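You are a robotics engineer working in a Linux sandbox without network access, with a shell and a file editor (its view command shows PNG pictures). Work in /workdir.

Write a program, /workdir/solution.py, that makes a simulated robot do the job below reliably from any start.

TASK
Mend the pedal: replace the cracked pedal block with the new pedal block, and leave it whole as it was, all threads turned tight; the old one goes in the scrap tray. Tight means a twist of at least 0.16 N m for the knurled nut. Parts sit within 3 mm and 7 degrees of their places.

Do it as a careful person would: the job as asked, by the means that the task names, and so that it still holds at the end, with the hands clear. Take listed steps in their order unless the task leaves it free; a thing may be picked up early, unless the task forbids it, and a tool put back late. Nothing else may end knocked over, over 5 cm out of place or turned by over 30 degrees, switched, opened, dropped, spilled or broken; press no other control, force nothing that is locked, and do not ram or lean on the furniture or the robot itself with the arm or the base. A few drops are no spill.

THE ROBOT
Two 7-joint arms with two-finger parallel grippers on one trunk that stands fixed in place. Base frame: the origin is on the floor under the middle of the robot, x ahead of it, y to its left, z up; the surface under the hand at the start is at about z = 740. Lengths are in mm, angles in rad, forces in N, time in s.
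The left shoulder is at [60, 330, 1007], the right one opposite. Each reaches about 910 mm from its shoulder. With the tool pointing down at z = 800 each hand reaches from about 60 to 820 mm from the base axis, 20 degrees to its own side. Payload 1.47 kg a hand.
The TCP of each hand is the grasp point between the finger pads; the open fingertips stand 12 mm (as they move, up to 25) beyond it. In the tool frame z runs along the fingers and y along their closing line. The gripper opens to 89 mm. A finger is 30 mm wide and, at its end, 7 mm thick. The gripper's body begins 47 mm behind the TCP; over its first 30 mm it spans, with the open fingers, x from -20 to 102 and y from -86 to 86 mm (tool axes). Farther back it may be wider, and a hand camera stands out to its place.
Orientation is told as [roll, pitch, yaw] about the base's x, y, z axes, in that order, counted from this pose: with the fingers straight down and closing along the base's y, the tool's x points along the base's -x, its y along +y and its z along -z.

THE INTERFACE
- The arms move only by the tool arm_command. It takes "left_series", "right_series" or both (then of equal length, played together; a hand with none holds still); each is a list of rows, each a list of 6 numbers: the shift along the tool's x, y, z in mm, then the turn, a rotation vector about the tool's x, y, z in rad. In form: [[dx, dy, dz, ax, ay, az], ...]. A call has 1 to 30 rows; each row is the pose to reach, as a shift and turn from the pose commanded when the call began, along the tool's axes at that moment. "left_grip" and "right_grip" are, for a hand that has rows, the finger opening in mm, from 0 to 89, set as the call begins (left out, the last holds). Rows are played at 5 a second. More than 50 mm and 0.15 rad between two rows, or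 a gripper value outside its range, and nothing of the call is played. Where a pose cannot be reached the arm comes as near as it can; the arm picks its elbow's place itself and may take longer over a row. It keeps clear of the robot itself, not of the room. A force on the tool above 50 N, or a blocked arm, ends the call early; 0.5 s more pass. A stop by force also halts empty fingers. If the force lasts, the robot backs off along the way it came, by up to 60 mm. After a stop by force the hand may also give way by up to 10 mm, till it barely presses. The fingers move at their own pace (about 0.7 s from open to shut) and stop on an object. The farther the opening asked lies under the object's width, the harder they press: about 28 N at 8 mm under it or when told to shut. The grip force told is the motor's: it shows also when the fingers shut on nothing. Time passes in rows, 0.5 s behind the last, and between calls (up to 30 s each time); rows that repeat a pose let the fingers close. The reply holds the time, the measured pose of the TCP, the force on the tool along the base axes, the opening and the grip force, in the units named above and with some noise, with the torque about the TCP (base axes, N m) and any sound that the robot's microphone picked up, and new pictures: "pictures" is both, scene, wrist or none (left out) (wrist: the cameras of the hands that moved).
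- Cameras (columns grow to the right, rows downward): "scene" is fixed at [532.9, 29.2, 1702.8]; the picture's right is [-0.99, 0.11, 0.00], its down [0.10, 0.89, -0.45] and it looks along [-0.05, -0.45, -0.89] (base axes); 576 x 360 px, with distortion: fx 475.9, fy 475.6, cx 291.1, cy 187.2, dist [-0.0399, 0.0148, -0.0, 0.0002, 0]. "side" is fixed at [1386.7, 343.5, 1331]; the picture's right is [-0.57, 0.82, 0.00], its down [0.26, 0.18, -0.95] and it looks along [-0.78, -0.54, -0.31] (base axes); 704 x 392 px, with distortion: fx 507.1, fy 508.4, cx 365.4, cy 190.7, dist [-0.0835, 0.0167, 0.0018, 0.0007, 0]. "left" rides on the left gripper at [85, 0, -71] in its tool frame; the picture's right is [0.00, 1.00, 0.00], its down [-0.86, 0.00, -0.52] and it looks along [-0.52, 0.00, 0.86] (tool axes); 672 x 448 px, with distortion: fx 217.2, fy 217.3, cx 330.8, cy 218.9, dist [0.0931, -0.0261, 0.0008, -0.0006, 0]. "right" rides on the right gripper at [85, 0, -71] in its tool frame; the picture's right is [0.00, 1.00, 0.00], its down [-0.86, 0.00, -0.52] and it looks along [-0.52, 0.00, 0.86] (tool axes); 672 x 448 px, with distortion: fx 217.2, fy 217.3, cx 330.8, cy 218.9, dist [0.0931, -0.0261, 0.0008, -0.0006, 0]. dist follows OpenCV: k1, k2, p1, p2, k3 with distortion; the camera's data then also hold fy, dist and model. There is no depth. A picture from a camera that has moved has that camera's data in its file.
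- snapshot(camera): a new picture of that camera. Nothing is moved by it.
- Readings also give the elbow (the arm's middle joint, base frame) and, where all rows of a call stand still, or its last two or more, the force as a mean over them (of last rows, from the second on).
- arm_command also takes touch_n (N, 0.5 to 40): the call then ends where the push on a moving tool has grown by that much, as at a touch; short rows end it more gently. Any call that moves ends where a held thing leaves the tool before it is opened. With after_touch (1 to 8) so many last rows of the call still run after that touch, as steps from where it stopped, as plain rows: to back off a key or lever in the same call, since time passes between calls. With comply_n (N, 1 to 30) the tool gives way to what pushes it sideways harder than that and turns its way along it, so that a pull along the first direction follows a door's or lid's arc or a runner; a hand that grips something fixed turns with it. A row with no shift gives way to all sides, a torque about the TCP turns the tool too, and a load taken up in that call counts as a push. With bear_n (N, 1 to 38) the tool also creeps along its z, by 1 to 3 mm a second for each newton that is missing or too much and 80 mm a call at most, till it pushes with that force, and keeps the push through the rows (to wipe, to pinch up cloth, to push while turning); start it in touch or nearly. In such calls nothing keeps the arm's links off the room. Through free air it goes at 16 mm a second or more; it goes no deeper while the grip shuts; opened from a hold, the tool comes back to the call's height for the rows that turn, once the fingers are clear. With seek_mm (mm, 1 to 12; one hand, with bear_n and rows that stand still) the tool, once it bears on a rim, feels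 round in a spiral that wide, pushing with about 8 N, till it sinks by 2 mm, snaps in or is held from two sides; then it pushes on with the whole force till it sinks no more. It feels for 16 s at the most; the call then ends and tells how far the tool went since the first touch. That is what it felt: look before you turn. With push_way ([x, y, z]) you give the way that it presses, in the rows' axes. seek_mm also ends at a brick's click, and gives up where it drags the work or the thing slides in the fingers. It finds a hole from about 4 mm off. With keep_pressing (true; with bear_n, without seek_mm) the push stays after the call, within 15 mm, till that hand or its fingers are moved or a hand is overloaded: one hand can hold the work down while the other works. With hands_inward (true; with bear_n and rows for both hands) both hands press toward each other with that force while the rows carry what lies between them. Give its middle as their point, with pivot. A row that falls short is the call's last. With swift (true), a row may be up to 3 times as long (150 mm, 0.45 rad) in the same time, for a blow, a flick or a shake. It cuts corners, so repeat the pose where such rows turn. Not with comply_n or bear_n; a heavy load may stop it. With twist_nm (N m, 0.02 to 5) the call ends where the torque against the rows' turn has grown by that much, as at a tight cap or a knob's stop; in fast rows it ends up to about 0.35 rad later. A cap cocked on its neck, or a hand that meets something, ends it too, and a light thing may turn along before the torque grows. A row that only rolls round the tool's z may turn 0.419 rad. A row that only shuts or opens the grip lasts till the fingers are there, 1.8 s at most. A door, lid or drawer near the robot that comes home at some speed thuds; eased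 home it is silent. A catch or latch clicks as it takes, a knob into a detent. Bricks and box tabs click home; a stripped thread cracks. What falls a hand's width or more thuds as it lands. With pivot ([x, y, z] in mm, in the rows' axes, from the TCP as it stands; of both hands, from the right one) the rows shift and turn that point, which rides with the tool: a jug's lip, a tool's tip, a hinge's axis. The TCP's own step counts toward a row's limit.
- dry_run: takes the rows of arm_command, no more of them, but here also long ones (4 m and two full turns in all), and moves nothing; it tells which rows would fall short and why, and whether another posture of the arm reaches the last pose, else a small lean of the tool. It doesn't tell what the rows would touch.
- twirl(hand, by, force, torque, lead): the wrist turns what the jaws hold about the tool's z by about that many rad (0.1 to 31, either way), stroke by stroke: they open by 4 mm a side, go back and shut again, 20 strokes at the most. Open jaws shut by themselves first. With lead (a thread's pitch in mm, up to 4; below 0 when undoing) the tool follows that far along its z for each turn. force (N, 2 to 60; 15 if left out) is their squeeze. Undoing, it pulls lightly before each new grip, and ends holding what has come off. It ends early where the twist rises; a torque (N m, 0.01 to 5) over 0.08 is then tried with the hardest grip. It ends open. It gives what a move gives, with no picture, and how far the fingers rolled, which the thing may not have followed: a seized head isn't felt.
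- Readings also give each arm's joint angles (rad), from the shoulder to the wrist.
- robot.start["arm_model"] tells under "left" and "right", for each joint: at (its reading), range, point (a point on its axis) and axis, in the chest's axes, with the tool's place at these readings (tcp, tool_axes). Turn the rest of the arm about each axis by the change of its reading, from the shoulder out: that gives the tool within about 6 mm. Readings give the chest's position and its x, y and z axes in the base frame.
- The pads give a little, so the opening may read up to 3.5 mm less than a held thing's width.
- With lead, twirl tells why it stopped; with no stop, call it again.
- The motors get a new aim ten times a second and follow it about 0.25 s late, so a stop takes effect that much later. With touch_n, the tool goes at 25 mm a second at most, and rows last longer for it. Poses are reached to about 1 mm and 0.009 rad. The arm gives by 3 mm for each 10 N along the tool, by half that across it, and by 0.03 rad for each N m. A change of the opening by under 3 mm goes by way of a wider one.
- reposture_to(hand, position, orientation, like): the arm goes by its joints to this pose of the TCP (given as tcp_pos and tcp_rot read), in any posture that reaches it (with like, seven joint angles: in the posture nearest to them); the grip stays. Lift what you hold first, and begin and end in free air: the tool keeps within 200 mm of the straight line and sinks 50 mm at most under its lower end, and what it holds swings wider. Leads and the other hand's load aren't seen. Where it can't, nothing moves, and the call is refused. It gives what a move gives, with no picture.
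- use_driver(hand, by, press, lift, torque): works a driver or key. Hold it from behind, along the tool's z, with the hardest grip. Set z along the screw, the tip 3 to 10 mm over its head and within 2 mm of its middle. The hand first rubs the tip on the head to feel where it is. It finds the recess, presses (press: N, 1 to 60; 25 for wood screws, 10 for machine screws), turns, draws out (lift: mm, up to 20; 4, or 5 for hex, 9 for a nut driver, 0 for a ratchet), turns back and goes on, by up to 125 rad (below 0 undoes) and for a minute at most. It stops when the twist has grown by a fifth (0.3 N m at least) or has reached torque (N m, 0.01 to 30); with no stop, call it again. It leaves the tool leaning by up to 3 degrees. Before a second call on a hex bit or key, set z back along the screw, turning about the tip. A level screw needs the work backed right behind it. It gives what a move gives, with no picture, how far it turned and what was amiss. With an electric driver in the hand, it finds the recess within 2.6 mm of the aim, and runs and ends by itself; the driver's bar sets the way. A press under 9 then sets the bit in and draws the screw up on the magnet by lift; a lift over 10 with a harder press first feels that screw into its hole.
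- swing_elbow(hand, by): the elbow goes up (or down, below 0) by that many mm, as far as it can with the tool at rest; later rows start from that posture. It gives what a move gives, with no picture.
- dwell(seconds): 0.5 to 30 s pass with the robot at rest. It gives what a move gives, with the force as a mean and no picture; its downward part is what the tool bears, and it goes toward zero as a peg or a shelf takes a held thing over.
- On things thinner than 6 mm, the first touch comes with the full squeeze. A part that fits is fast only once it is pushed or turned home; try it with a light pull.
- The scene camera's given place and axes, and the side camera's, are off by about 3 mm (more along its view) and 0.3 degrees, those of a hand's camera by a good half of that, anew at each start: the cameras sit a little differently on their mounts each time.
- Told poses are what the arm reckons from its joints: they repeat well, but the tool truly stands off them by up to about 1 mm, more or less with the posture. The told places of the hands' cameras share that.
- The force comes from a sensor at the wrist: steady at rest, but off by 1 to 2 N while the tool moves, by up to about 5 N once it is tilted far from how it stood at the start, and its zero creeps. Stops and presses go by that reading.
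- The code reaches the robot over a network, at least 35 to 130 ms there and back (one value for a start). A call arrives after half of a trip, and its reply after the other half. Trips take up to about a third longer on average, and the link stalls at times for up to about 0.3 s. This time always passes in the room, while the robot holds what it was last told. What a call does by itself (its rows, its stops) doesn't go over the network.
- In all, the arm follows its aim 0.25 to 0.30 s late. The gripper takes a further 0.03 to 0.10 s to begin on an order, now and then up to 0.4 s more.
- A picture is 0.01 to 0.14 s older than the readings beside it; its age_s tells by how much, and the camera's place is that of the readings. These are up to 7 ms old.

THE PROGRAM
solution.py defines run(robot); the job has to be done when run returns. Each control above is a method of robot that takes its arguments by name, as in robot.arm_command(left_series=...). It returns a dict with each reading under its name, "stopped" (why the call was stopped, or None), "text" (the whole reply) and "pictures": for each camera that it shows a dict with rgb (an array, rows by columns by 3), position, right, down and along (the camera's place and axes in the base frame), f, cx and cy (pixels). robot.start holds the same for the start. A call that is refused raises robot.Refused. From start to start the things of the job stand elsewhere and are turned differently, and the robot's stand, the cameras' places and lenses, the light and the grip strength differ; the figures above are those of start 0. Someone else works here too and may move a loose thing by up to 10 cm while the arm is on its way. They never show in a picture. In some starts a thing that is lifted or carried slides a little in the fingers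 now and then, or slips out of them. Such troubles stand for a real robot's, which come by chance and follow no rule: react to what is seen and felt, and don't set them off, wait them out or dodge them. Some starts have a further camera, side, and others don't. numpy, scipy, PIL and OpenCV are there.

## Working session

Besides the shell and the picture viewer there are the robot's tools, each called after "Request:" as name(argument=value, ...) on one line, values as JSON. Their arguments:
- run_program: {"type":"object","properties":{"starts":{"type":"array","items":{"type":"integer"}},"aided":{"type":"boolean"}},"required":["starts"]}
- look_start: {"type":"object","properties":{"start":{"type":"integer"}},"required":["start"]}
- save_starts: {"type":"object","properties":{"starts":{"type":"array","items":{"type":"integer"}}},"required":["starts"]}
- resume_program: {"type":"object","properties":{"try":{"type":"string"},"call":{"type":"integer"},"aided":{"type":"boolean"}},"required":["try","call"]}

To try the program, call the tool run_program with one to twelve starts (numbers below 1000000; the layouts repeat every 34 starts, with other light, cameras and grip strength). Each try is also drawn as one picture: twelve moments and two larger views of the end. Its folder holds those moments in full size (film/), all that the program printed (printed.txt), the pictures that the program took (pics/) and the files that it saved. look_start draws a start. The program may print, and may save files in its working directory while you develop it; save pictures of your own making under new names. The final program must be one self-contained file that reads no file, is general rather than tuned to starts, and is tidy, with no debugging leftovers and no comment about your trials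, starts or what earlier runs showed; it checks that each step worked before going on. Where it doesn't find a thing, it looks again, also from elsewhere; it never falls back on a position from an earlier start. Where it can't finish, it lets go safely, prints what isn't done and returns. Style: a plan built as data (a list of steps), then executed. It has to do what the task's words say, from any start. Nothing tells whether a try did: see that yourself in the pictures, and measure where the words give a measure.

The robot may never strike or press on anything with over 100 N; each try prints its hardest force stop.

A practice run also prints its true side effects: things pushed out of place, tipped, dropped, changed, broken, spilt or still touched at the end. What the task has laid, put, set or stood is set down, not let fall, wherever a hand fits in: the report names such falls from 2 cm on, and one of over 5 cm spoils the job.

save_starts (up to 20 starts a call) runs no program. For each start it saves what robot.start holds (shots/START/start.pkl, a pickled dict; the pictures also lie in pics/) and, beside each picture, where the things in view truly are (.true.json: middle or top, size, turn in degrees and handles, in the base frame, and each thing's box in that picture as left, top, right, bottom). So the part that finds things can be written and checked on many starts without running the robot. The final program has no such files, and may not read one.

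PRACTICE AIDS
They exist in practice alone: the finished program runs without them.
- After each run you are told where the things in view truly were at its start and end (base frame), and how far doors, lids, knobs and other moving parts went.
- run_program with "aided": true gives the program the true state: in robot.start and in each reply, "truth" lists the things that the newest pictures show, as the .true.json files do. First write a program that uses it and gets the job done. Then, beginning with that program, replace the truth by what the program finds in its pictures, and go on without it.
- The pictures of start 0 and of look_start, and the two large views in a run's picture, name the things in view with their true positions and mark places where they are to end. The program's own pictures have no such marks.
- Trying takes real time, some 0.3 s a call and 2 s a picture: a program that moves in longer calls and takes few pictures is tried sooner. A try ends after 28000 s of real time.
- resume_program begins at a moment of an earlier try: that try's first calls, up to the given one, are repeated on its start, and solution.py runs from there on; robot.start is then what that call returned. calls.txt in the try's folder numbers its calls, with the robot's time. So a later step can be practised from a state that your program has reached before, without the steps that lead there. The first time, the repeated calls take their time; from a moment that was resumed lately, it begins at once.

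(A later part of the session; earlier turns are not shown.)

Request:
run_program(starts=[0,1,2,3,4,5,9,10,18,23,31,47], aided=true)

```text
start 0: the program ran to its end; ended at 1583 s after 842 calls; force stops 0; side effects: pedal block worn on the floor; pedal block worn was dropped, not set down; picture: runs/036_start0/film.png
truly, at the start (base frame, mm): pedal block middle [533.0, -440.0, 826.0], turned 180.0 degrees; pedal block middle [667.0, -391.0, 776.0], turned -19.0 degrees; pedal barrel middle [500.0, -440.0, 825.0], turned -180.0 degrees; pedal end plate middle [500.0, -440.0, 870.0], turned 180.0 degrees; knurled nut middle [533.0, -440.0, 874.0], turned -180.0 degrees; knurled nut middle [467.0, -440.0, 874.0], turned -180.0 degrees; cracked pedal block middle [467.0, -440.0, 826.0], turned 180.0 degrees; scrap tray top [352.0, -359.0, 744.0], turned -176.0 degrees; leaflet middle [508.0, -618.0, 873.0], turned 176.0 degrees; scrap tray middle [352.0, -359.0, 755.0], turned -176.0 degrees
truly, at the end (base frame, mm): pedal block middle [533.0, -440.0, 826.0], turned 180.0 degrees; pedal block middle [467.0, -440.0, 826.0], turned 0.0 degrees; pedal barrel middle [500.0, -440.0, 825.0], turned -180.0 degrees; pedal end plate middle [478.0, -376.0, 748.0], turned 172.0 degrees; knurled nut middle [429.0, -466.0, 751.0], turned 92.0 degrees; knurled nut middle [593.0, -355.0, 749.0], turned 6.0 degrees; cracked pedal block middle [304.0, -25.0, 12.0], turned 81.0 degrees; scrap tray top [348.0, -358.0, 744.0], turned -178.0 degrees; leaflet middle [508.0, -618.0, 873.0], turned 176.0 degrees; scrap tray middle [348.0, -358.0, 755.0], turned -178.0 degrees
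54 DROP first nut 38 [([-73, 8, 11], 90)]
54 the first nut has left the fingers
85 FOUND first nut fallen tilt 90 ('knurled', 90, [0, 0, 0])
85 WAY lean 0.81 open 38 rel 0.48
91 the fingers don't get down round the first nut
124 FOUND first nut fallen tilt 90 ('knurled', 90, [1, 1, 0])
124 the hand has no way to the first nut
155 FOUND first nut fallen tilt 90 ('knurled', 90, [1, 1, 0])
155 WAY lean 0.72 open 38 rel 0.85
161 the fingers don't get down round the first nut
194 FOUND first nut fallen tilt 90 ('knurled', 90, [1, 0, 0])
194 the hand has no way to the first nut
225 FOUND first nut fallen tilt 90 ('knurled', 90, [1, -1, 0])
225 WAY lean 0.72 open 38 rel 0.65
231 the fingers don't get down round the first nut
233 GONE take off the first nut
269 DROP second nut 38 [([-71, -26, 11], 90), ([-78, 60, 9], 180)]
269 the second nut has left the fingers
305 FOUND second nut fallen tilt 180 ('knurled', 180, [0, 1, 0])
305 the hand has no way to the second nut
342 FOUND second nut fallen tilt 180 ('knurled', 180, [0, 1, 0])
342 the hand has no way to the second nut
379 FOUND second nut fallen tilt 180 ('knurled', 180, [0, 1, 0])
379 WAY lean 0.54 open 38 rel 0.54
426 FOUND second nut fallen tilt 180 None
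426 WAY lean 0.27 open 38 rel 1.06
473 FOUND second nut fallen tilt 90 ('knurled', 90, [0, 1, 0])
473 WAY lean 0.18 open 38 rel 1.07
519 FOUND second nut table tilt 0 ('knurled', 0, [0, 1, 0])
538 DROP end plate 40 [([-22, 65, 8], 0)]
538 the end plate has left the fingers
573 FOUND end plate table tilt 0 ('pedal e', 0, [0, 0, 0])
591 DROP cracked block 56 [([2, 73, 22], 109)]
591 the cracked block has left the fingers
617 FOUND cracked block fallen tilt 90 ('cracked', 109, [4, 10, -10])
617 WAY lean 0.00 open 88 rel 0.00
633 90.3 is not a number from 0 to 89
646 a place is out of reach
657 a place is out of reach
668 a place is out of reach
725 a place is out of reach
726 GONE put the cracked block in the scrap tray
747 DROP new block 40 [([3, 105, 12], 90)]
747 the new block has left the fingers
773 FOUND new block fallen tilt 90 ('pedal b', 90, [-1, 0, 0])
773 WAY lean 0.54 open 33 rel 1.03
819 FOUND new block table tilt 0 ('pedal b', 180, [-1, 0, 0])
842 The pedal is mended, and the cracked block is in the scrap tray.

start 1: the program ran to its end; ended at 1596 s after 876 calls; force stops 0; side effects: none; picture: runs/036_start1/film.png
truly, at the start (base frame, mm): pedal block middle [653.0, 101.0, 826.0], turned -135.0 degrees; pedal block middle [742.0, 115.0, 776.0], turned 160.0 degrees; pedal barrel middle [629.0, 78.0, 825.0], turned -135.0 degrees; pedal end plate middle [629.0, 78.0, 870.0], turned -135.0 degrees; knurled nut middle [653.0, 101.0, 874.0], turned -135.0 degrees; knurled nut middle [606.0, 54.0, 874.0], turned -135.0 degrees; cracked pedal block middle [606.0, 54.0, 826.0], turned -135.0 degrees; scrap tray top [543.0, 172.0, 744.0], turned 146.0 degrees; scrap tray middle [543.0, 172.0, 755.0], turned 146.0 degrees
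truly, at the end (base frame, mm): pedal block middle [653.0, 101.0, 826.0], turned -135.0 degrees; pedal block middle [607.0, 17.0, 788.0], turned 179.0 degrees; pedal barrel middle [629.0, 78.0, 825.0], turned -135.0 degrees; pedal end plate middle [715.0, 256.0, 748.0], turned 174.0 degrees; knurled nut middle [583.0, 107.0, 751.0], turned -88.0 degrees; knurled nut middle [729.0, 55.0, 753.0], turned 180.0 degrees; cracked pedal block middle [542.0, 175.0, 756.0], turned -176.0 degrees; scrap tray top [540.0, 174.0, 744.0], turned 145.0 degrees; leaflet middle [748.0, -76.0, 873.0], turned -136.0 degrees; scrap tray middle [540.0, 174.0, 755.0], turned 145.0 degrees
54 DROP first nut 54 [([-13, 53, 11], 90)]
54 the first nut has left the fingers
82 FOUND first nut fallen tilt 90 ('knurled', 90, [0, 2, 1])
82 the hand has no way to the first nut
110 FOUND first nut fallen tilt 90 ('knurled', 90, [1, 1, 1])
110 the hand has no way to the first nut
138 FOUND first nut fallen tilt 90 ('knurled', 90, [0, 1, 1])
138 the hand has no way to the first nut
166 FOUND first nut fallen tilt 90 ('knurled', 90, [1, 1, 1])
166 the hand has no way to the first nut
194 FOUND first nut fallen tilt 90 ('knurled', 90, [-1, 2, 1])
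194 the hand has no way to the first nut
195 GONE take off the first nut
228 DROP second nut 62 [([-13, 53, 11], 90), ([53, -87, 13], 151)]
228 the second nut has left the fingers
261 FOUND second nut fallen tilt 159 ('knurled', 151, [1, 2, 1])
261 the hand has no way to the second nut
295 FOUND second nut fallen tilt 162 ('knurled', 151, [0, 2, 2])
295 the hand has no way to the second nut
329 FOUND second nut fallen tilt 162 ('knurled', 151, [1, 2, 2])
329 the hand has no way to the second nut
363 FOUND second nut fallen tilt 161 ('knurled', 151, [0, 2, 1])
363 the hand has no way to the second nut
397 FOUND second nut fallen tilt 161 ('knurled', 151, [1, 2, 1])
397 the hand has no way to the second nut
399 GONE take off the second nut
413 DROP end plate 64 [([-61, -71, 9], 121)]
413 the end plate has left the fingers
448 FOUND end plate fallen tilt 121 ('pedal e', 121, [2, 1, 3])
448 WAY lean 0.36 open 19 rel 0.66
495 FOUND end plate table tilt 0 ('pedal e', 0, [0, 1, 0])
511 DROP cracked block 96 [([-41, 62, 44], 50)]
511 the cracked block has left the fingers
537 FOUND cracked block fallen tilt 0 ('cracked', 50, [-12, 12, -4])
537 WAY lean 0.09 open 40 rel 0.09
545 the fingers missed the cracked block
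572 FOUND cracked block fallen tilt 0 ('cracked', 51, [-13, 11, -3])
572 WAY lean 0.18 open 40 rel 0.18
578 the fingers don't get down round the cracked block
600 FOUND cracked block fallen tilt 53 ('cracked', 52, [2, 1, 1])
600 WAY lean 0.09 open 40 rel 0.57
639 DROP new block 64 [([-60, -28, 48], 0)]
639 the new block has left the fingers
720 the new block is nowhere to be seen
765 the new block doesn't keep its place
801 the new block doesn't keep its place
837 the new block doesn't keep its place
873 the new block doesn't keep its place
874 GONE put on the new block
876 The pedal is mended, and the cracked block is in the scrap tray.

start 2: the program ran to its end; ended at 1140 s after 561 calls; force stops 0; side effects: none; picture: runs/036_start2/film.png
truly, at the start (base frame, mm): pedal block middle [440.0, 483.0, 826.0], turned -90.0 degrees; pedal block middle [469.0, 633.0, 776.0], turned -67.0 degrees; pedal barrel middle [440.0, 450.0, 825.0], turned -90.0 degrees; pedal end plate middle [440.0, 450.0, 870.0], turned -90.0 degrees; knurled nut middle [440.0, 483.0, 874.0], turned -90.0 degrees; knurled nut middle [440.0, 417.0, 874.0], turned -90.0 degrees; cracked pedal block middle [440.0, 417.0, 826.0], turned -90.0 degrees; scrap tray top [344.0, 316.0, 744.0], turned 74.0 degrees; leaflet middle [615.0, 471.0, 873.0], turned -90.0 degrees; scrap tray middle [344.0, 316.0, 755.0], turned 74.0 degrees
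truly, at the end (base frame, mm): pedal block middle [440.0, 483.0, 826.0], turned -90.0 degrees; pedal block middle [441.0, 417.0, 826.0], turned -90.0 degrees; pedal barrel middle [440.0, 450.0, 825.0], turned -90.0 degrees; pedal end plate middle [305.0, 572.0, 748.0], turned 49.0 degrees; knurled nut middle [392.0, 654.0, 749.0], turned -96.0 degrees; knurled nut middle [415.0, 583.0, 749.0], turned -38.0 degrees; cracked pedal block middle [345.0, 315.0, 756.0], turned 158.0 degrees; scrap tray top [345.0, 316.0, 744.0], turned 74.0 degrees; leaflet middle [615.0, 471.0, 873.0], turned -90.0 degrees; scrap tray middle [345.0, 316.0, 755.0], turned 74.0 degrees; saddle washer middle [367.0, 768.0, 758.0], turned -90.0 degrees
52 DROP first nut 30 [([79, -4, 8], 0)]
52 the first nut has left the fingers
83 FOUND first nut fallen tilt 0 ('knurled', 0, [0, 1, 1])
83 WAY lean 0.54 open 38 rel 0.54
128 FOUND first nut table tilt 0 ('knurled', 0, [0, 1, 1])
166 DROP second nut 30 [([89, 59, 8], 180)]
166 the second nut has left the fingers
202 FOUND second nut fallen tilt 180 ('knurled', 180, [-1, 2, 3])
202 WAY lean 0.54 open 38 rel 1.03
212 the second nut has left the fingers
238 FOUND second nut fallen tilt 180 ('knurled', 180, [0, 2, 1])
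238 WAY lean 0.36 open 38 rel 1.05
285 FOUND second nut fallen tilt 90 ('knurled', 90, [-1, 1, 1])
285 WAY lean 0.18 open 38 rel 1.07
331 FOUND second nut table tilt 0 ('knurled', 0, [0, 1, 1])
351 DROP end plate 40 [([-86, 0, 8], 121)]
351 the end plate has left the fingers
382 FOUND end plate fallen tilt 121 ('pedal e', 121, [0, 1, 3])
382 WAY lean 0.27 open 19 rel 0.62
396 a place is out of reach
400 a place is out of reach
404 a place is out of reach
408 a place is out of reach
412 a place is out of reach
416 a place is out of reach
420 a place is out of reach
424 a place is out of reach
428 a place is out of reach
432 a place is out of reach
436 a place is out of reach
436 GONE take off the end plate
439 the end plate has left the fingers
453 DROP cracked block 64 [([-85, -59, 11], 90)]
453 the cracked block has left the fingers
479 FOUND cracked block fallen tilt 90 ('cracked', 90, [0, 3, 1])
479 WAY lean 0.27 open 33 rel 0.27
512 the new block has left the fingers
538 FOUND new block table tilt 0 ('pedal b', 0, [-1, 2, 1])
561 The pedal is mended, and the cracked block is in the scrap tray.

start 3: the program ran to its end; ended at 1339 s after 691 calls; force stops 0; side effects: none; picture: runs/036_start3/film.png
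truly, at the start (base frame, mm): pedal block middle [582.0, 101.0, 826.0], turned -135.0 degrees; pedal block middle [669.0, 305.0, 776.0], turned 89.0 degrees; pedal barrel middle [559.0, 78.0, 825.0], turned -135.0 degrees; pedal end plate middle [559.0, 78.0, 870.0], turned -135.0 degrees; knurled nut middle [582.0, 101.0, 874.0], turned -135.0 degrees; knurled nut middle [535.0, 54.0, 874.0], turned -135.0 degrees; cracked pedal block middle [535.0, 54.0, 826.0], turned -135.0 degrees; scrap tray top [383.0, 27.0, 744.0], turned -161.0 degrees; scrap tray middle [383.0, 27.0, 755.0], turned -161.0 degrees; leaflet middle [721.0, -29.0, 873.0], turned -132.0 degrees; saddle wing nut middle [687.0, 399.0, 760.0], turned -45.0 degrees; saddle washer middle [732.0, 354.0, 758.0], turned -135.0 degrees
truly, at the end (base frame, mm): pedal block middle [582.0, 102.0, 826.0], turned -135.0 degrees; pedal block middle [545.0, 125.0, 776.0], turned -45.0 degrees; pedal barrel middle [559.0, 78.0, 825.0], turned -135.0 degrees; pedal end plate middle [583.0, 10.0, 748.0], turned 41.0 degrees; knurled nut middle [679.0, 152.0, 749.0], turned -65.0 degrees; knurled nut middle [630.0, 198.0, 749.0], turned 3.0 degrees; cracked pedal block middle [382.0, 25.0, 780.0], turned 107.0 degrees; scrap tray top [384.0, 27.0, 744.0], turned -161.0 degrees; leaflet middle [721.0, -30.0, 873.0], turned -132.0 degrees; scrap tray middle [384.0, 27.0, 755.0], turned -161.0 degrees; saddle washer middle [732.0, 354.0, 758.0], turned -135.0 degrees
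55 DROP first nut 46 [([35, -81, 10], 90)]
55 the first nut has left the fingers
88 FOUND first nut fallen tilt 90 ('knurled', 90, [-1, -1, 1])
88 WAY lean 0.09 open 27 rel 0.09
130 FOUND first nut fallen tilt 90 ('knurled', 90, [0, 0, 1])
130 WAY lean 0.63 open 38 rel 0.66
178 FOUND first nut table tilt 0 ('knurled', 0, [-1, 0, 1])
216 DROP second nut 30 [([-69, -60, 10], 90)]
216 the second nut has left the fingers
249 FOUND second nut fallen tilt 90 ('knurled', 90, [0, 0, 1])
249 WAY lean 0.18 open 38 rel 1.11
295 FOUND second nut table tilt 0 ('knurled', 0, [-1, 0, 1])
314 DROP end plate 56 [([-33, -62, 7], 0)]
314 the end plate has left the fingers
349 FOUND end plate table tilt 0 ('pedal e', 0, [0, 0, 0])
366 DROP cracked block 40 [([-28, 73, 35], 0)]
366 the cracked block has left the fingers
392 FOUND cracked block table tilt 0 ('cracked', 0, [0, 1, 1])
392 WAY lean 0.36 open 40 rel 0.36
436 DROP new block 56 [([-113, -56, 11], 90)]
436 the new block has left the fingers
462 FOUND new block fallen tilt 90 ('pedal b', 90, [0, 0, 1])
462 WAY lean 0.09 open 40 rel 0.09
505 FOUND new block fallen tilt 90 ('pedal b', 90, [0, 0, 1])
505 WAY lean 0.54 open 40 rel 1.03
551 FOUND new block table tilt 0 ('pedal b', 0, [-1, -1, 1])
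565 the new block has left the fingers
570 the fingers missed the new block
633 the new block is nowhere to be seen
642 the new block isn't seen standing anywhere
687 the new block is nowhere to be seen
688 GONE put on the new block
691 The pedal is mended, and the cracked block is in the scrap tray.

start 4: the program ran to its end; ended at 1243 s after 645 calls; force stops 0; side effects: pedal nut on the floor; picture: runs/036_start4/film.png
truly, at the start (base frame, mm): pedal block middle [653.0, 30.0, 826.0], turned -135.0 degrees; pedal block middle [610.0, 155.0, 776.0], turned 20.0 degrees; pedal barrel middle [629.0, 7.0, 825.0], turned -135.0 degrees; pedal end plate middle [629.0, 7.0, 870.0], turned -135.0 degrees; knurled nut middle [653.0, 30.0, 874.0], turned -135.0 degrees; knurled nut middle [606.0, -16.0, 874.0], turned -135.0 degrees; cracked pedal block middle [606.0, -16.0, 826.0], turned -135.0 degrees; scrap tray top [470.0, -74.0, 744.0], turned 38.0 degrees; scrap tray middle [470.0, -74.0, 755.0], turned 38.0 degrees
truly, at the end (base frame, mm): pedal block middle [653.0, 30.0, 826.0], turned -135.0 degrees; pedal block middle [607.0, -16.0, 826.0], turned -135.0 degrees; pedal barrel middle [629.0, 7.0, 825.0], turned -135.0 degrees; pedal end plate middle [633.0, 101.0, 748.0], turned -11.0 degrees; knurled nut middle [372.0, 327.0, 11.0], turned -146.0 degrees; knurled nut middle [713.0, -23.0, 753.0], turned 170.0 degrees; cracked pedal block middle [470.0, -74.0, 756.0], turned 54.0 degrees; scrap tray top [470.0, -74.0, 744.0], turned 38.0 degrees; leaflet middle [736.0, -143.0, 873.0], turned -141.0 degrees; scrap tray middle [470.0, -74.0, 755.0], turned 38.0 degrees; saddle washer middle [803.0, 284.0, 758.0],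 turned -135.0 degrees; rubber pad middle [847.0, 239.0, 755.0], turned -135.0 degrees
46 the first nut has left the fingers
93 the first nut is nowhere to be seen
102 the first nut isn't seen standing anywhere
148 the first nut is nowhere to be seen
157 the first nut isn't seen standing anywhere
203 the first nut is nowhere to be seen
204 GONE take off the first nut
237 DROP second nut 62 [([45, 409, -730], 90), ([38, -80, 12], 154)]
237 the second nut has left the fingers
270 FOUND second nut fallen tilt 159 ('knurled', 154, [0, 1, 1])
270 the hand has no way to the second nut
304 FOUND second nut fallen tilt 162 ('knurled', 154, [0, 1, 0])
304 the hand has no way to the second nut
338 FOUND second nut fallen tilt 159 ('knurled', 154, [0, 0, 1])
338 the hand has no way to the second nut
372 FOUND second nut fallen tilt 159 ('knurled', 154, [-1, 0, 1])
372 the hand has no way to the second nut
406 FOUND second nut fallen tilt 162 ('knurled', 154, [0, 0, 0])
406 the hand has no way to the second nut
408 GONE take off the second nut
427 DROP end plate 40 [([67, 65, 8], 0)]
427 the end plate has left the fingers
462 FOUND end plate table tilt 0 ('pedal e', 0, [0, 0, 0])
481 DROP cracked block 40 [([11, 102, 12], 90)]
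481 the cracked block has left the fingers
507 FOUND cracked block fallen tilt 90 ('cracked', 90, [0, -1, 0])
507 WAY lean 0.09 open 40 rel 0.09
549 DROP new block 40 [([36, 76, 18], 85)]
549 the new block has left the fingers
574 FOUND new block fallen tilt 91 ('pedal b', 85, [-1, 1, -2])
574 WAY lean 0.63 open 40 rel 0.92
620 FOUND new block table tilt 0 ('pedal b', 0, [0, 0, 0])
645 The pedal is mended, and the cracked block is in the scrap tray.

start 5: the program ran to its end; ended at 1274 s after 653 calls; force stops 0; side effects: none; picture: runs/036_start5/film.png
truly, at the start (base frame, mm): pedal block middle [582.0, 101.0, 826.0], turned -135.0 degrees; pedal block middle [667.0, 193.0, 776.0], turned -137.0 degrees; pedal barrel middle [559.0, 78.0, 825.0], turned -135.0 degrees; pedal end plate middle [559.0, 78.0, 870.0], turned -135.0 degrees; knurled nut middle [582.0, 101.0, 874.0], turned -135.0 degrees; knurled nut middle [535.0, 54.0, 874.0], turned -135.0 degrees; cracked pedal block middle [535.0, 54.0, 826.0], turned -135.0 degrees; scrap tray top [385.0, 0.0, 744.0], turned -134.0 degrees; scrap tray middle [385.0, 0.0, 755.0], turned -134.0 degrees; leaflet middle [721.0, 0.0, 873.0], turned -137.0 degrees
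truly, at the end (base frame, mm): pedal block middle [582.0, 101.0, 826.0], turned -135.0 degrees; pedal block middle [536.0, 54.0, 826.0], turned -45.0 degrees; pedal barrel middle [559.0, 78.0, 825.0], turned -135.0 degrees; pedal end plate middle [492.0, 178.0, 748.0], turned -108.0 degrees; knurled nut middle [560.0, 207.0, 749.0], turned -175.0 degrees; knurled nut middle [439.0, 101.0, 749.0], turned 107.0 degrees; cracked pedal block middle [382.0, 0.0, 780.0], turned 132.0 degrees; scrap tray top [384.0, -1.0, 744.0], turned -133.0 degrees; leaflet middle [721.0, 0.0, 873.0], turned -137.0 degrees; scrap tray middle [384.0, -1.0, 755.0], turned -133.0 degrees; saddle washer middle [732.0, 354.0, 758.0], turned -135.0 degrees
54 DROP first nut 30 [([86, 3, 11], 49)]
54 the first nut has left the fingers
85 FOUND first nut fallen tilt 49 ('knurled', 49, [0, 0, 1])
85 WAY lean 0.27 open 31 rel 0.59
131 FOUND first nut table tilt 0 ('knurled', 0, [-1, 0, 0])
160 the second nut has left the fingers
197 FOUND second nut fallen tilt 180 ('knurled', 180, [-1, 0, 2])
197 WAY lean 0.54 open 38 rel 0.67
254 FOUND second nut fallen tilt 90 ('knurled', 90, [0, 0, 1])
254 WAY lean 0.36 open 38 rel 0.93
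265 the second nut has left the fingers
301 FOUND second nut fallen tilt 90 ('knurled', 90, [-1, -1, 1])
301 WAY lean 0.36 open 38 rel 1.09
348 FOUND second nut table tilt 0 ('knurled', 0, [-1, 0, 0])
359 the end plate has left the fingers
395 FOUND end plate fallen tilt 180 ('pedal e', 180, [0, 0, 0])
395 WAY lean 0.54 open 44 rel 1.48
441 FOUND end plate table tilt 0 ('pedal e', 0, [0, 1, 0])
457 DROP cracked block 40 [([84, -15, 36], 0)]
457 the cracked block has left the fingers
478 FOUND cracked block table tilt 0 ('cracked', 0, [1, 0, 0])
478 WAY lean 0.27 open 40 rel 0.27
520 DROP new block 64 [([103, 36, 12], 90)]
520 the new block has left the fingers
545 FOUND new block fallen tilt 90 ('pedal b', 90, [0, 1, 0])
545 WAY lean 0.54 open 40 rel 1.03
554 the new block has left the fingers
581 FOUND new block fallen tilt 90 ('pedal b', 90, [0, 1, 0])
581 WAY lean 0.54 open 40 rel 1.03
628 FOUND new block table tilt 0 ('pedal b', 180, [0, 0, 0])
653 The pedal is mended, and the cracked block is in the scrap tray.

start 9: the program ran to its end; ended at 1473 s after 739 calls; force stops 0; side effects: none; picture: runs/036_start9/film.png
truly, at the start (base frame, mm): pedal block middle [617.0, 66.0, 826.0], turned -135.0 degrees; pedal block middle [625.0, 185.0, 776.0], turned 146.0 degrees; pedal barrel middle [594.0, 42.0, 825.0], turned -135.0 degrees; pedal end plate middle [594.0, 42.0, 870.0], turned -135.0 degrees; knurled nut middle [617.0, 66.0, 874.0], turned -135.0 degrees; knurled nut middle [571.0, 19.0, 874.0], turned -135.0 degrees; cracked pedal block middle [571.0, 19.0, 826.0], turned -135.0 degrees; scrap tray top [427.0, -10.0, 744.0], turned -162.0 degrees; scrap tray middle [427.0, -10.0, 755.0], turned -162.0 degrees
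truly, at the end (base frame, mm): pedal block middle [617.0, 66.0, 826.0], turned -135.0 degrees; pedal block middle [570.0, 19.0, 826.0], turned -135.0 degrees; pedal barrel middle [594.0, 42.0, 825.0], turned -135.0 degrees; pedal end plate middle [576.0, 107.0, 748.0], turned -134.0 degrees; knurled nut middle [556.0, -3.0, 763.0], turned 37.0 degrees; knurled nut middle [748.0, 232.0, 749.0], turned -151.0 degrees; cracked pedal block middle [422.0, -12.0, 756.0], turned -160.0 degrees; scrap tray top [427.0, -10.0, 744.0], turned -162.0 degrees; leaflet middle [731.0, -80.0, 873.0], turned -142.0 degrees; scrap tray middle [427.0, -10.0, 755.0], turned -162.0 degrees; saddle washer middle [767.0, 319.0, 758.0], turned -135.0 degrees
55 DROP first nut 46 [([-59, -6, 24], 90)]
55 the first nut has left the fingers
111 the first nut is nowhere to be seen
120 the first nut isn't seen standing anywhere
176 the first nut is nowhere to be seen
185 the first nut isn't seen standing anywhere
241 the first nut is nowhere to be seen
242 GONE take off the first nut
278 DROP second nut 30 [([-59, -6, 24], 90), ([-49, 55, 12], 90)]
278 the second nut has left the fingers
309 FOUND second nut fallen tilt 90 ('knurled', 90, [-2, -1, 0])
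309 WAY lean 0.18 open 34 rel 0.18
352 FOUND second nut fallen tilt 90 ('knurled', 90, [0, -1, 0])
352 WAY lean 0.09 open 38 rel 1.20
361 the second nut has left the fingers
388 FOUND second nut fallen tilt 90 ('knurled', 90, [0, 0, 0])
388 WAY lean 0.18 open 38 rel 1.07
461 FOUND second nut table tilt 0 ('knurled', 0, [0, 0, 0])
480 DROP end plate 48 [([32, 59, 8], 0)]
480 the end plate has left the fingers
515 FOUND end plate table tilt 0 ('pedal e', 0, [0, 0, -1])
532 DROP cracked block 64 [([-8, -82, 36], 37)]
532 the cracked block has left the fingers
554 FOUND cracked block fallen tilt 46 ('cracked', 37, [-1, 4, -1])
554 WAY lean 0.18 open 40 rel 0.95
596 DROP new block 56 [([9, 69, 40], 0)]
596 the new block has left the fingers
667 the new block is nowhere to be seen
707 the new block has slid in the fingers
739 The pedal is mended, and the cracked block is in the scrap tray.

start 10: the program ran to its end; ended at 2645 s after 1537 calls; force stops 0; side effects: none; picture: runs/036_start10/film.png
truly, at the start (base frame, mm): pedal block middle [540.0, 533.0, 826.0], turned -90.0 degrees; pedal block middle [550.0, 644.0, 776.0], turned 150.0 degrees; pedal barrel middle [540.0, 500.0, 825.0], turned -90.0 degrees; pedal end plate middle [540.0, 500.0, 870.0], turned -90.0 degrees; knurled nut middle [540.0, 533.0, 874.0], turned -90.0 degrees; knurled nut middle [540.0, 467.0, 874.0], turned -90.0 degrees; cracked pedal block middle [540.0, 467.0, 826.0], turned -90.0 degrees; scrap tray top [442.0, 355.0, 744.0], turned -102.0 degrees; scrap tray middle [442.0, 355.0, 755.0], turned -102.0 degrees; leaflet middle [726.0, 523.0, 873.0], turned -96.0 degrees
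truly, at the end (base frame, mm): pedal block middle [540.0, 533.0, 826.0], turned -90.0 degrees; pedal block middle [602.0, 447.0, 763.0], turned -5.0 degrees; pedal barrel middle [540.0, 500.0, 825.0], turned -90.0 degrees; pedal end plate middle [607.0, 471.0, 748.0], turned -101.0 degrees; knurled nut middle [552.0, 728.0, 749.0], turned -157.0 degrees; knurled nut middle [394.0, 686.0, 749.0], turned 84.0 degrees; cracked pedal block middle [576.0, 553.0, 788.0], turned -168.0 degrees; scrap tray top [442.0, 355.0, 744.0], turned -102.0 degrees; leaflet middle [726.0, 523.0, 873.0], turned -96.0 degrees; scrap tray middle [442.0, 355.0, 755.0], turned -102.0 degrees
56 DROP first nut 30 [([24, 75, 8], 0)]
56 the first nut has left the fingers
91 FOUND first nut fallen tilt 0 ('knurled', 0, [-1, 0, 1])
91 WAY lean 0.18 open 38 rel 0.18
134 FOUND first nut table tilt 0 ('knurled', 0, [0, 0, 1])
170 DROP second nut 30 [([42, 54, 8], 0)]
170 the second nut has left the fingers
198 FOUND second nut fallen tilt 0 ('knurled', 0, [0, 0, 1])
198 WAY lean 0.45 open 38 rel 0.45
263 FOUND second nut fallen tilt 49 ('knurled', 0, [46, 157, 5])
263 WAY lean 0.36 open 38 rel 0.50
270 the fingers don't get down round the second nut
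298 FOUND second nut table tilt 0 ('knurled', 0, [0, 0, 1])
313 DROP end plate 80 [([-29, -67, 7], 0)]
313 the end plate has left the fingers
348 FOUND end plate table tilt 0 ('pedal e', 0, [-2, 0, 0])
365 DROP cracked block 56 [([53, -36, 47], 0)]
365 the cracked block has left the fingers
568 the cracked block is nowhere to be seen
750 the cracked block is nowhere to be seen
949 the cracked block is nowhere to be seen
1126 the cracked block is nowhere to be seen
1296 the cracked block is nowhere to be seen
1297 GONE put the cracked block in the scrap tray
1319 DROP new block 56 [([-53, -62, 22], 106)]
1319 the new block has left the fingers
1386 the new block is nowhere to be seen
1396 the new block isn't seen standing anywhere
1448 the new block is nowhere to be seen
1479 the fingers missed the new block
1532 the new block is nowhere to be seen
1534 GONE put on the new block
1537 The pedal is mended, and the cracked block is in the scrap tray.

start 18: the program ran to its end; ended at 1284 s after 672 calls; force stops 0; side effects: none; picture: runs/036_start18/film.png
truly, at the start (base frame, mm): pedal block middle [617.0, 136.0, 826.0], turned -135.0 degrees; pedal block middle [484.0, 155.0, 776.0], turned -86.0 degrees; pedal barrel middle [594.0, 113.0, 825.0], turned -135.0 degrees; pedal end plate middle [594.0, 113.0, 870.0], turned -135.0 degrees; knurled nut middle [617.0, 136.0, 874.0], turned -135.0 degrees; knurled nut middle [571.0, 90.0, 874.0], turned -135.0 degrees; cracked pedal block middle [571.0, 90.0, 826.0], turned -135.0 degrees; scrap tray top [457.0, 2.0, 744.0], turned -127.0 degrees; scrap tray middle [457.0, 2.0, 755.0], turned -127.0 degrees
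truly, at the end (base frame, mm): pedal block middle [617.0, 136.0, 826.0], turned -135.0 degrees; pedal block middle [571.0, 90.0, 826.0], turned 135.0 degrees; pedal barrel middle [594.0, 113.0, 825.0], turned -135.0 degrees; pedal end plate middle [585.0, 271.0, 748.0], turned -156.0 degrees; knurled nut middle [610.0, 26.0, 749.0], turned -90.0 degrees; knurled nut middle [644.0, 373.0, 751.0], turned 105.0 degrees; cracked pedal block middle [456.0, -1.0, 780.0], turned 140.0 degrees; scrap tray top [457.0, 2.0, 744.0], turned -127.0 degrees; leaflet middle [748.0, 8.0, 873.0], turned -137.0 degrees; scrap tray middle [457.0, 2.0, 755.0], turned -127.0 degrees
55 DROP first nut 54 [([-36, -58, 11], 90)]
55 the first nut has left the fingers
86 FOUND first nut fallen tilt 90 ('knurled', 90, [0, 0, 0])
86 the hand has no way to the first nut
117 FOUND first nut fallen tilt 90 ('knurled', 90, [-1, 0, 0])
117 the hand has no way to the first nut
148 FOUND first nut fallen tilt 90 ('knurled', 90, [0, 0, 0])
148 the hand has no way to the first nut
179 FOUND first nut fallen tilt 90 ('knurled', 90, [0, 0, 0])
179 the hand has no way to the first nut
210 FOUND first nut fallen tilt 90 ('knurled', 90, [-1, 0, 0])
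210 the hand has no way to the first nut
211 GONE take off the first nut
246 DROP second nut 62 [([-56, -71, 11], 90), ([219, 149, 11], 90)]
246 the second nut has left the fingers
279 FOUND second nut fallen tilt 90 ('knurled', 90, [0, 0, 0])
279 WAY lean 0.90 open 31 rel 0.67
288 the second nut has left the fingers
289 the held thing left the tool; the commanded pose is now the measured o
324 FOUND second nut fallen tilt 0 ('knurled', 0, [-1, 0, 0])
324 the hand has no way to the second nut
358 FOUND second nut fallen tilt 0 ('knurled', 0, [0, 0, 0])
358 the hand has no way to the second nut
392 FOUND second nut fallen tilt 0 ('knurled', 0, [0, 0, 0])
392 the hand has no way to the second nut
394 GONE take off the second nut
412 DROP end plate 40 [([1, 77, 9], 121)]
412 the end plate has left the fingers
447 FOUND end plate fallen tilt 121 ('pedal e', 121, [0, 0, 2])
447 WAY lean 0.36 open 19 rel 0.66
494 FOUND end plate table tilt 0 ('pedal e', 0, [0, 0, -1])
511 DROP cracked block 64 [([16, 63, 36], 0)]
511 the cracked block has left the fingers
534 FOUND cracked block table tilt 0 ('cracked', 0, [-1, 1, 0])
534 WAY lean 0.18 open 40 rel 0.18
575 DROP new block 40 [([-78, 58, 12], 90)]
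575 the new block has left the fingers
601 FOUND new block fallen tilt 90 ('pedal b', 90, [0, -1, 0])
601 WAY lean 0.45 open 40 rel 1.12
647 FOUND new block table tilt 0 ('pedal b', 0, [-1, 0, 0])
672 The pedal is mended, and the cracked block is in the scrap tray.

start 23: the program ran to its end; ended at 1369 s after 713 calls; force stops 0; side effects: none; picture: runs/036_start23/film.png
truly, at the start (base frame, mm): pedal block middle [688.0, 66.0, 826.0], turned -135.0 degrees; pedal block middle [781.0, 79.0, 776.0], turned 104.0 degrees; pedal barrel middle [665.0, 42.0, 825.0], turned -135.0 degrees; pedal end plate middle [665.0, 42.0, 870.0], turned -135.0 degrees; knurled nut middle [688.0, 66.0, 874.0], turned -135.0 degrees; knurled nut middle [641.0, 19.0, 874.0], turned -135.0 degrees; cracked pedal block middle [641.0, 19.0, 826.0], turned -135.0 degrees; scrap tray top [596.0, 115.0, 744.0], turned 133.0 degrees; scrap tray middle [596.0, 115.0, 755.0], turned 133.0 degrees
truly, at the end (base frame, mm): pedal block middle [688.0, 66.0, 826.0], turned -135.0 degrees; pedal block middle [787.0, 44.0, 769.0], turned 125.0 degrees; pedal barrel middle [665.0, 42.0, 825.0], turned -135.0 degrees; pedal end plate middle [587.0, 61.0, 753.0], turned -112.0 degrees; knurled nut middle [557.0, -66.0, 749.0], turned 54.0 degrees; knurled nut middle [545.0, -138.0, 749.0], turned 150.0 degrees; cracked pedal block middle [779.0, 159.0, 756.0], turned -180.0 degrees; scrap tray top [781.0, 159.0, 744.0], turned -165.0 degrees; leaflet middle [794.0, -113.0, 873.0], turned -134.0 degrees; scrap tray middle [781.0, 159.0, 755.0], turned -165.0 degrees; saddle washer middle [838.0, 319.0, 758.0], turned -135.0 degrees
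51 DROP first nut 62 [([-98, 5, 10], 0)]
51 the first nut has left the fingers
84 FOUND first nut fallen tilt 0 ('knurled', 0, [0, 0, -1])
84 WAY lean 0.27 open 38 rel 0.27
131 FOUND first nut table tilt 0 ('knurled', 0, [-1, 0, -1])
169 DROP second nut 46 [([5, 140, 16], 90)]
169 the second nut has left the fingers
205 FOUND second nut fallen tilt 90 ('knurled', 90, [0, 0, 0])
205 WAY lean 0.36 open 38 rel 0.93
253 FOUND second nut fallen tilt 0 ('knurled', 0, [-1, 0, -1])
253 WAY lean 0.00 open 38 rel 0.00
297 FOUND second nut table tilt 0 ('knurled', 0, [-1, 0, -1])
317 DROP end plate 40 [([-42, 68, 14], 25)]
317 the end plate has left the fingers
352 FOUND end plate table tilt 0 ('pedal e', 25, [4, 0, -6])
369 DROP cracked block 56 [([-108, 16, 13], 90)]
369 the cracked block has left the fingers
394 FOUND cracked block fallen tilt 90 ('cracked', 90, [0, 0, -1])
394 WAY lean 0.54 open 40 rel 0.54
432 the new block isn't seen standing anywhere
482 the hand doesn't get to its place
533 the hand doesn't get to its place
604 the hand doesn't get to its place
655 the hand doesn't get to its place
706 the hand doesn't get to its place
707 GONE put on the new block
710 the hand doesn't get to its place
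713 The pedal is mended, and the cracked block is in the scrap tray.

start 31: the program ran to its end; ended at 1731 s after 982 calls; force stops 0; side effects: none; picture: runs/036_start31/film.png
truly, at the start (base frame, mm): pedal block middle [653.0, 30.0, 826.0], turned -135.0 degrees; pedal block middle [554.0, -38.0, 776.0], turned 7.0 degrees; pedal barrel middle [629.0, 7.0, 825.0], turned -135.0 degrees; pedal end plate middle [629.0, 7.0, 870.0], turned -135.0 degrees; knurled nut middle [653.0, 30.0, 874.0], turned -135.0 degrees; knurled nut middle [606.0, -16.0, 874.0], turned -135.0 degrees; cracked pedal block middle [606.0, -16.0, 826.0], turned -135.0 degrees; scrap tray top [484.0, -95.0, 744.0], turned -135.0 degrees; scrap tray middle [484.0, -95.0, 755.0], turned -135.0 degrees
truly, at the end (base frame, mm): pedal block middle [652.0, 30.0, 826.0], turned -135.0 degrees; pedal block middle [583.0, 165.0, 752.0], turned -48.0 degrees; pedal barrel middle [629.0, 7.0, 825.0], turned -135.0 degrees; pedal end plate middle [595.0, -73.0, 753.0], turned 151.0 degrees; knurled nut middle [695.0, -14.0, 751.0], turned -135.0 degrees; knurled nut middle [672.0, 80.0, 749.0], turned 11.0 degrees; cracked pedal block middle [673.0, 59.0, 763.0], turned -135.0 degrees; scrap tray top [484.0, -96.0, 744.0], turned -135.0 degrees; leaflet middle [729.0, -146.0, 873.0], turned -137.0 degrees; scrap tray middle [484.0, -96.0, 755.0], turned -135.0 degrees; saddle washer middle [803.0, 284.0, 758.0], turned -135.0 degrees
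([31, -61, 10], 90), ([49, 54, 8], 0)]
244 the second nut has left the fingers
272 FOUND second nut fallen tilt 0 ('knurled', 0, [0, 0, 1])
272 WAY lean 0.54 open 38 rel 0.54
281 the second nut has left the fingers
313 FOUND second nut fallen tilt 180 ('knurled', 180, [0, 0, 1])
313 WAY lean 0.18 open 38 rel 1.15
321 the second nut has left the fingers
352 FOUND second nut fallen tilt 0 ('knurled', 180, [0, 0, 1])
352 WAY lean 0.63 open 38 rel 0.63
360 the fingers missed the second nut
390 FOUND second nut fallen tilt 0 ('knurled', 180, [-1, 1, 1])
390 WAY lean 0.81 open 38 rel 0.81
398 the second nut has left the fingers
431 FOUND second nut fallen tilt 180 None
431 WAY lean 0.18 open 38 rel 1.15
444 the second nut has left the fingers
446 GONE take off the second nut
465 DROP end plate 40 [([-81, -32, 12], 26)]
465 the end plate has left the fingers
580 the end plate is nowhere to be seen
589 the end plate isn't seen standing anywhere
624 FOUND end plate fallen tilt 180 ('pedal b', 90, [2, 0, -2])
624 WAY lean 0.72 open 44 rel 0.72
671 FOUND end plate fallen tilt 180 ('pedal b', 90, [-3, -7, -1])
671 WAY lean 0.54 open 44 rel 1.48
687 nothing is felt under the end plate
694 nothing is felt under the end plate
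701 nothing is felt under the end plate
702 the end plate has left the fingers
703 GONE take off the end plate
718 DROP cracked block 64 [([101, -39, 11], 90)]
718 the cracked block has left the fingers
744 FOUND cracked block fallen tilt 90 ('cracked', 90, [7, 4, 1])
744 WAY lean 0.18 open 40 rel 0.18
753 the cracked block has left the fingers
782 FOUND cracked block fallen tilt 90 ('cracked', 90, [8, 3, 1])
782 WAY lean 0.18 open 40 rel 0.18
792 the cracked block has left the fingers
814 FOUND cracked block fallen tilt 90 ('knurled', 180, [-9, -13, 4])
814 WAY lean 0.54 open 88 rel 0.54
820 the fingers don't get down round the cracked block
843 FOUND cracked block fallen tilt 63 ('cracked', 78, [-7, 7, 5])
843 the hand has no way to the cracked block
865 FOUND cracked block fallen tilt 63 ('cracked', 78, [-8, 7, 5])
865 the hand has no way to the cracked block
867 GONE put the cracked block in the scrap tray
884 the new block doesn't keep its place
902 the new block doesn't keep its place
923 the new block doesn't keep its place
940 the new block doesn't keep its place
958 the new block doesn't keep its place
979 the new block doesn't keep its place
980 GONE put on the new block
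982 The pedal is mended, and the cracked block is in the scrap tray.

start 47: the program ran to its end; ended at 2239 s after 1264 calls; force stops 0; side effects: none; picture: runs/036_start47/film.png
truly, at the start (base frame, mm): pedal block middle [688.0, -5.0, 826.0], turned -135.0 degrees; pedal block middle [677.0, 98.0, 776.0], turned -11.0 degrees; pedal barrel middle [665.0, -28.0, 825.0], turned -135.0 degrees; pedal end plate middle [665.0, -28.0, 870.0], turned -135.0 degrees; knurled nut middle [688.0, -5.0, 874.0], turned -135.0 degrees; knurled nut middle [641.0, -52.0, 874.0], turned -135.0 degrees; cracked pedal block middle [641.0, -52.0, 826.0], turned -135.0 degrees; scrap tray top [539.0, -91.0, 744.0], turned -160.0 degrees; scrap tray middle [539.0, -91.0, 755.0], turned -160.0 degrees
truly, at the end (base frame, mm): pedal block middle [688.0, -5.0, 826.0], turned -135.0 degrees; pedal block middle [753.0, -64.0, 797.0], turned -27.0 degrees; pedal barrel middle [665.0, -28.0, 825.0], turned -135.0 degrees; pedal end plate middle [591.0, 20.0, 748.0], turned 10.0 degrees; knurled nut middle [603.0, 67.0, 749.0], turned 172.0 degrees; knurled nut middle [567.0, 113.0, 749.0], turned 117.0 degrees; cracked pedal block middle [715.0, -63.0, 757.0], turned -44.0 degrees; scrap tray top [538.0, -91.0, 744.0], turned -160.0 degrees; leaflet middle [775.0, -159.0, 873.0], turned -138.0 degrees; scrap tray middle [538.0, -91.0, 755.0], turned -160.0 degrees
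57 DROP first nut 54 [([26, 83, 8], 180)]
57 the first nut has left the fingers
93 FOUND first nut fallen tilt 180 ('knurled', 180, [-1, -2, 1])
93 WAY lean 0.36 open 38 rel 1.05
139 FOUND first nut fallen tilt 90 ('knurled', 90, [0, -2, 1])
139 WAY lean 0.00 open 34 rel 0.00
192 FOUND first nut fallen tilt 90 ('knurled', 90, [-1, -1, 1])
192 WAY lean 0.09 open 38 rel 1.20
237 FOUND first nut table tilt 0 ('knurled', 0, [-1, -2, 1])
275 DROP second nut 30 [([-22, 74, 10], 90)]
275 the second nut has left the fingers
311 FOUND second nut fallen tilt 90 ('knurled', 90, [-1, -2, 1])
311 WAY lean 0.63 open 38 rel 0.90
317 the fingers don't get down round the second nut
355 FOUND second nut fallen tilt 90 ('knurled', 90, [-1, -2, 1])
355 WAY lean 0.63 open 38 rel 0.66
362 the fingers don't get down round the second nut
400 FOUND second nut fallen tilt 90 ('knurled', 90, [-1, -1, 1])
400 WAY lean 0.27 open 38 rel 1.02
447 FOUND second nut table tilt 0 ('knurled', 0, [-1, -1, 1])
467 DROP end plate 40 [([-17, 87, 7], 0)]
467 the end plate has left the fingers
502 FOUND end plate table tilt 0 ('pedal e', 0, [1, -2, 0])
521 DROP cracked block 64 [([12, -58, 15], 90)]
521 the cracked block has left the fingers
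637 the cracked block is nowhere to be seen
804 the cracked block is nowhere to be seen
919 the cracked block is nowhere to be seen
1070 the cracked block is nowhere to be seen
1092 FOUND cracked block fallen tilt 90 ('cracked', 90, [2, -3, -3])
1092 the hand has no way to the cracked block
1094 GONE put the cracked block in the scrap tray
1115 DROP new block 64 [([38, -87, 56], 35)]
1115 the new block has left the fingers
1151 the new block is nowhere to be seen
1160 the new block isn't seen standing anywhere
1196 the new block is nowhere to be seen
1205 the new block isn't seen standing anywhere
1260 the new block is nowhere to be seen
1261 GONE put on the new block
1264 The pedal is mended, and the cracked block is in the scrap tray.
```

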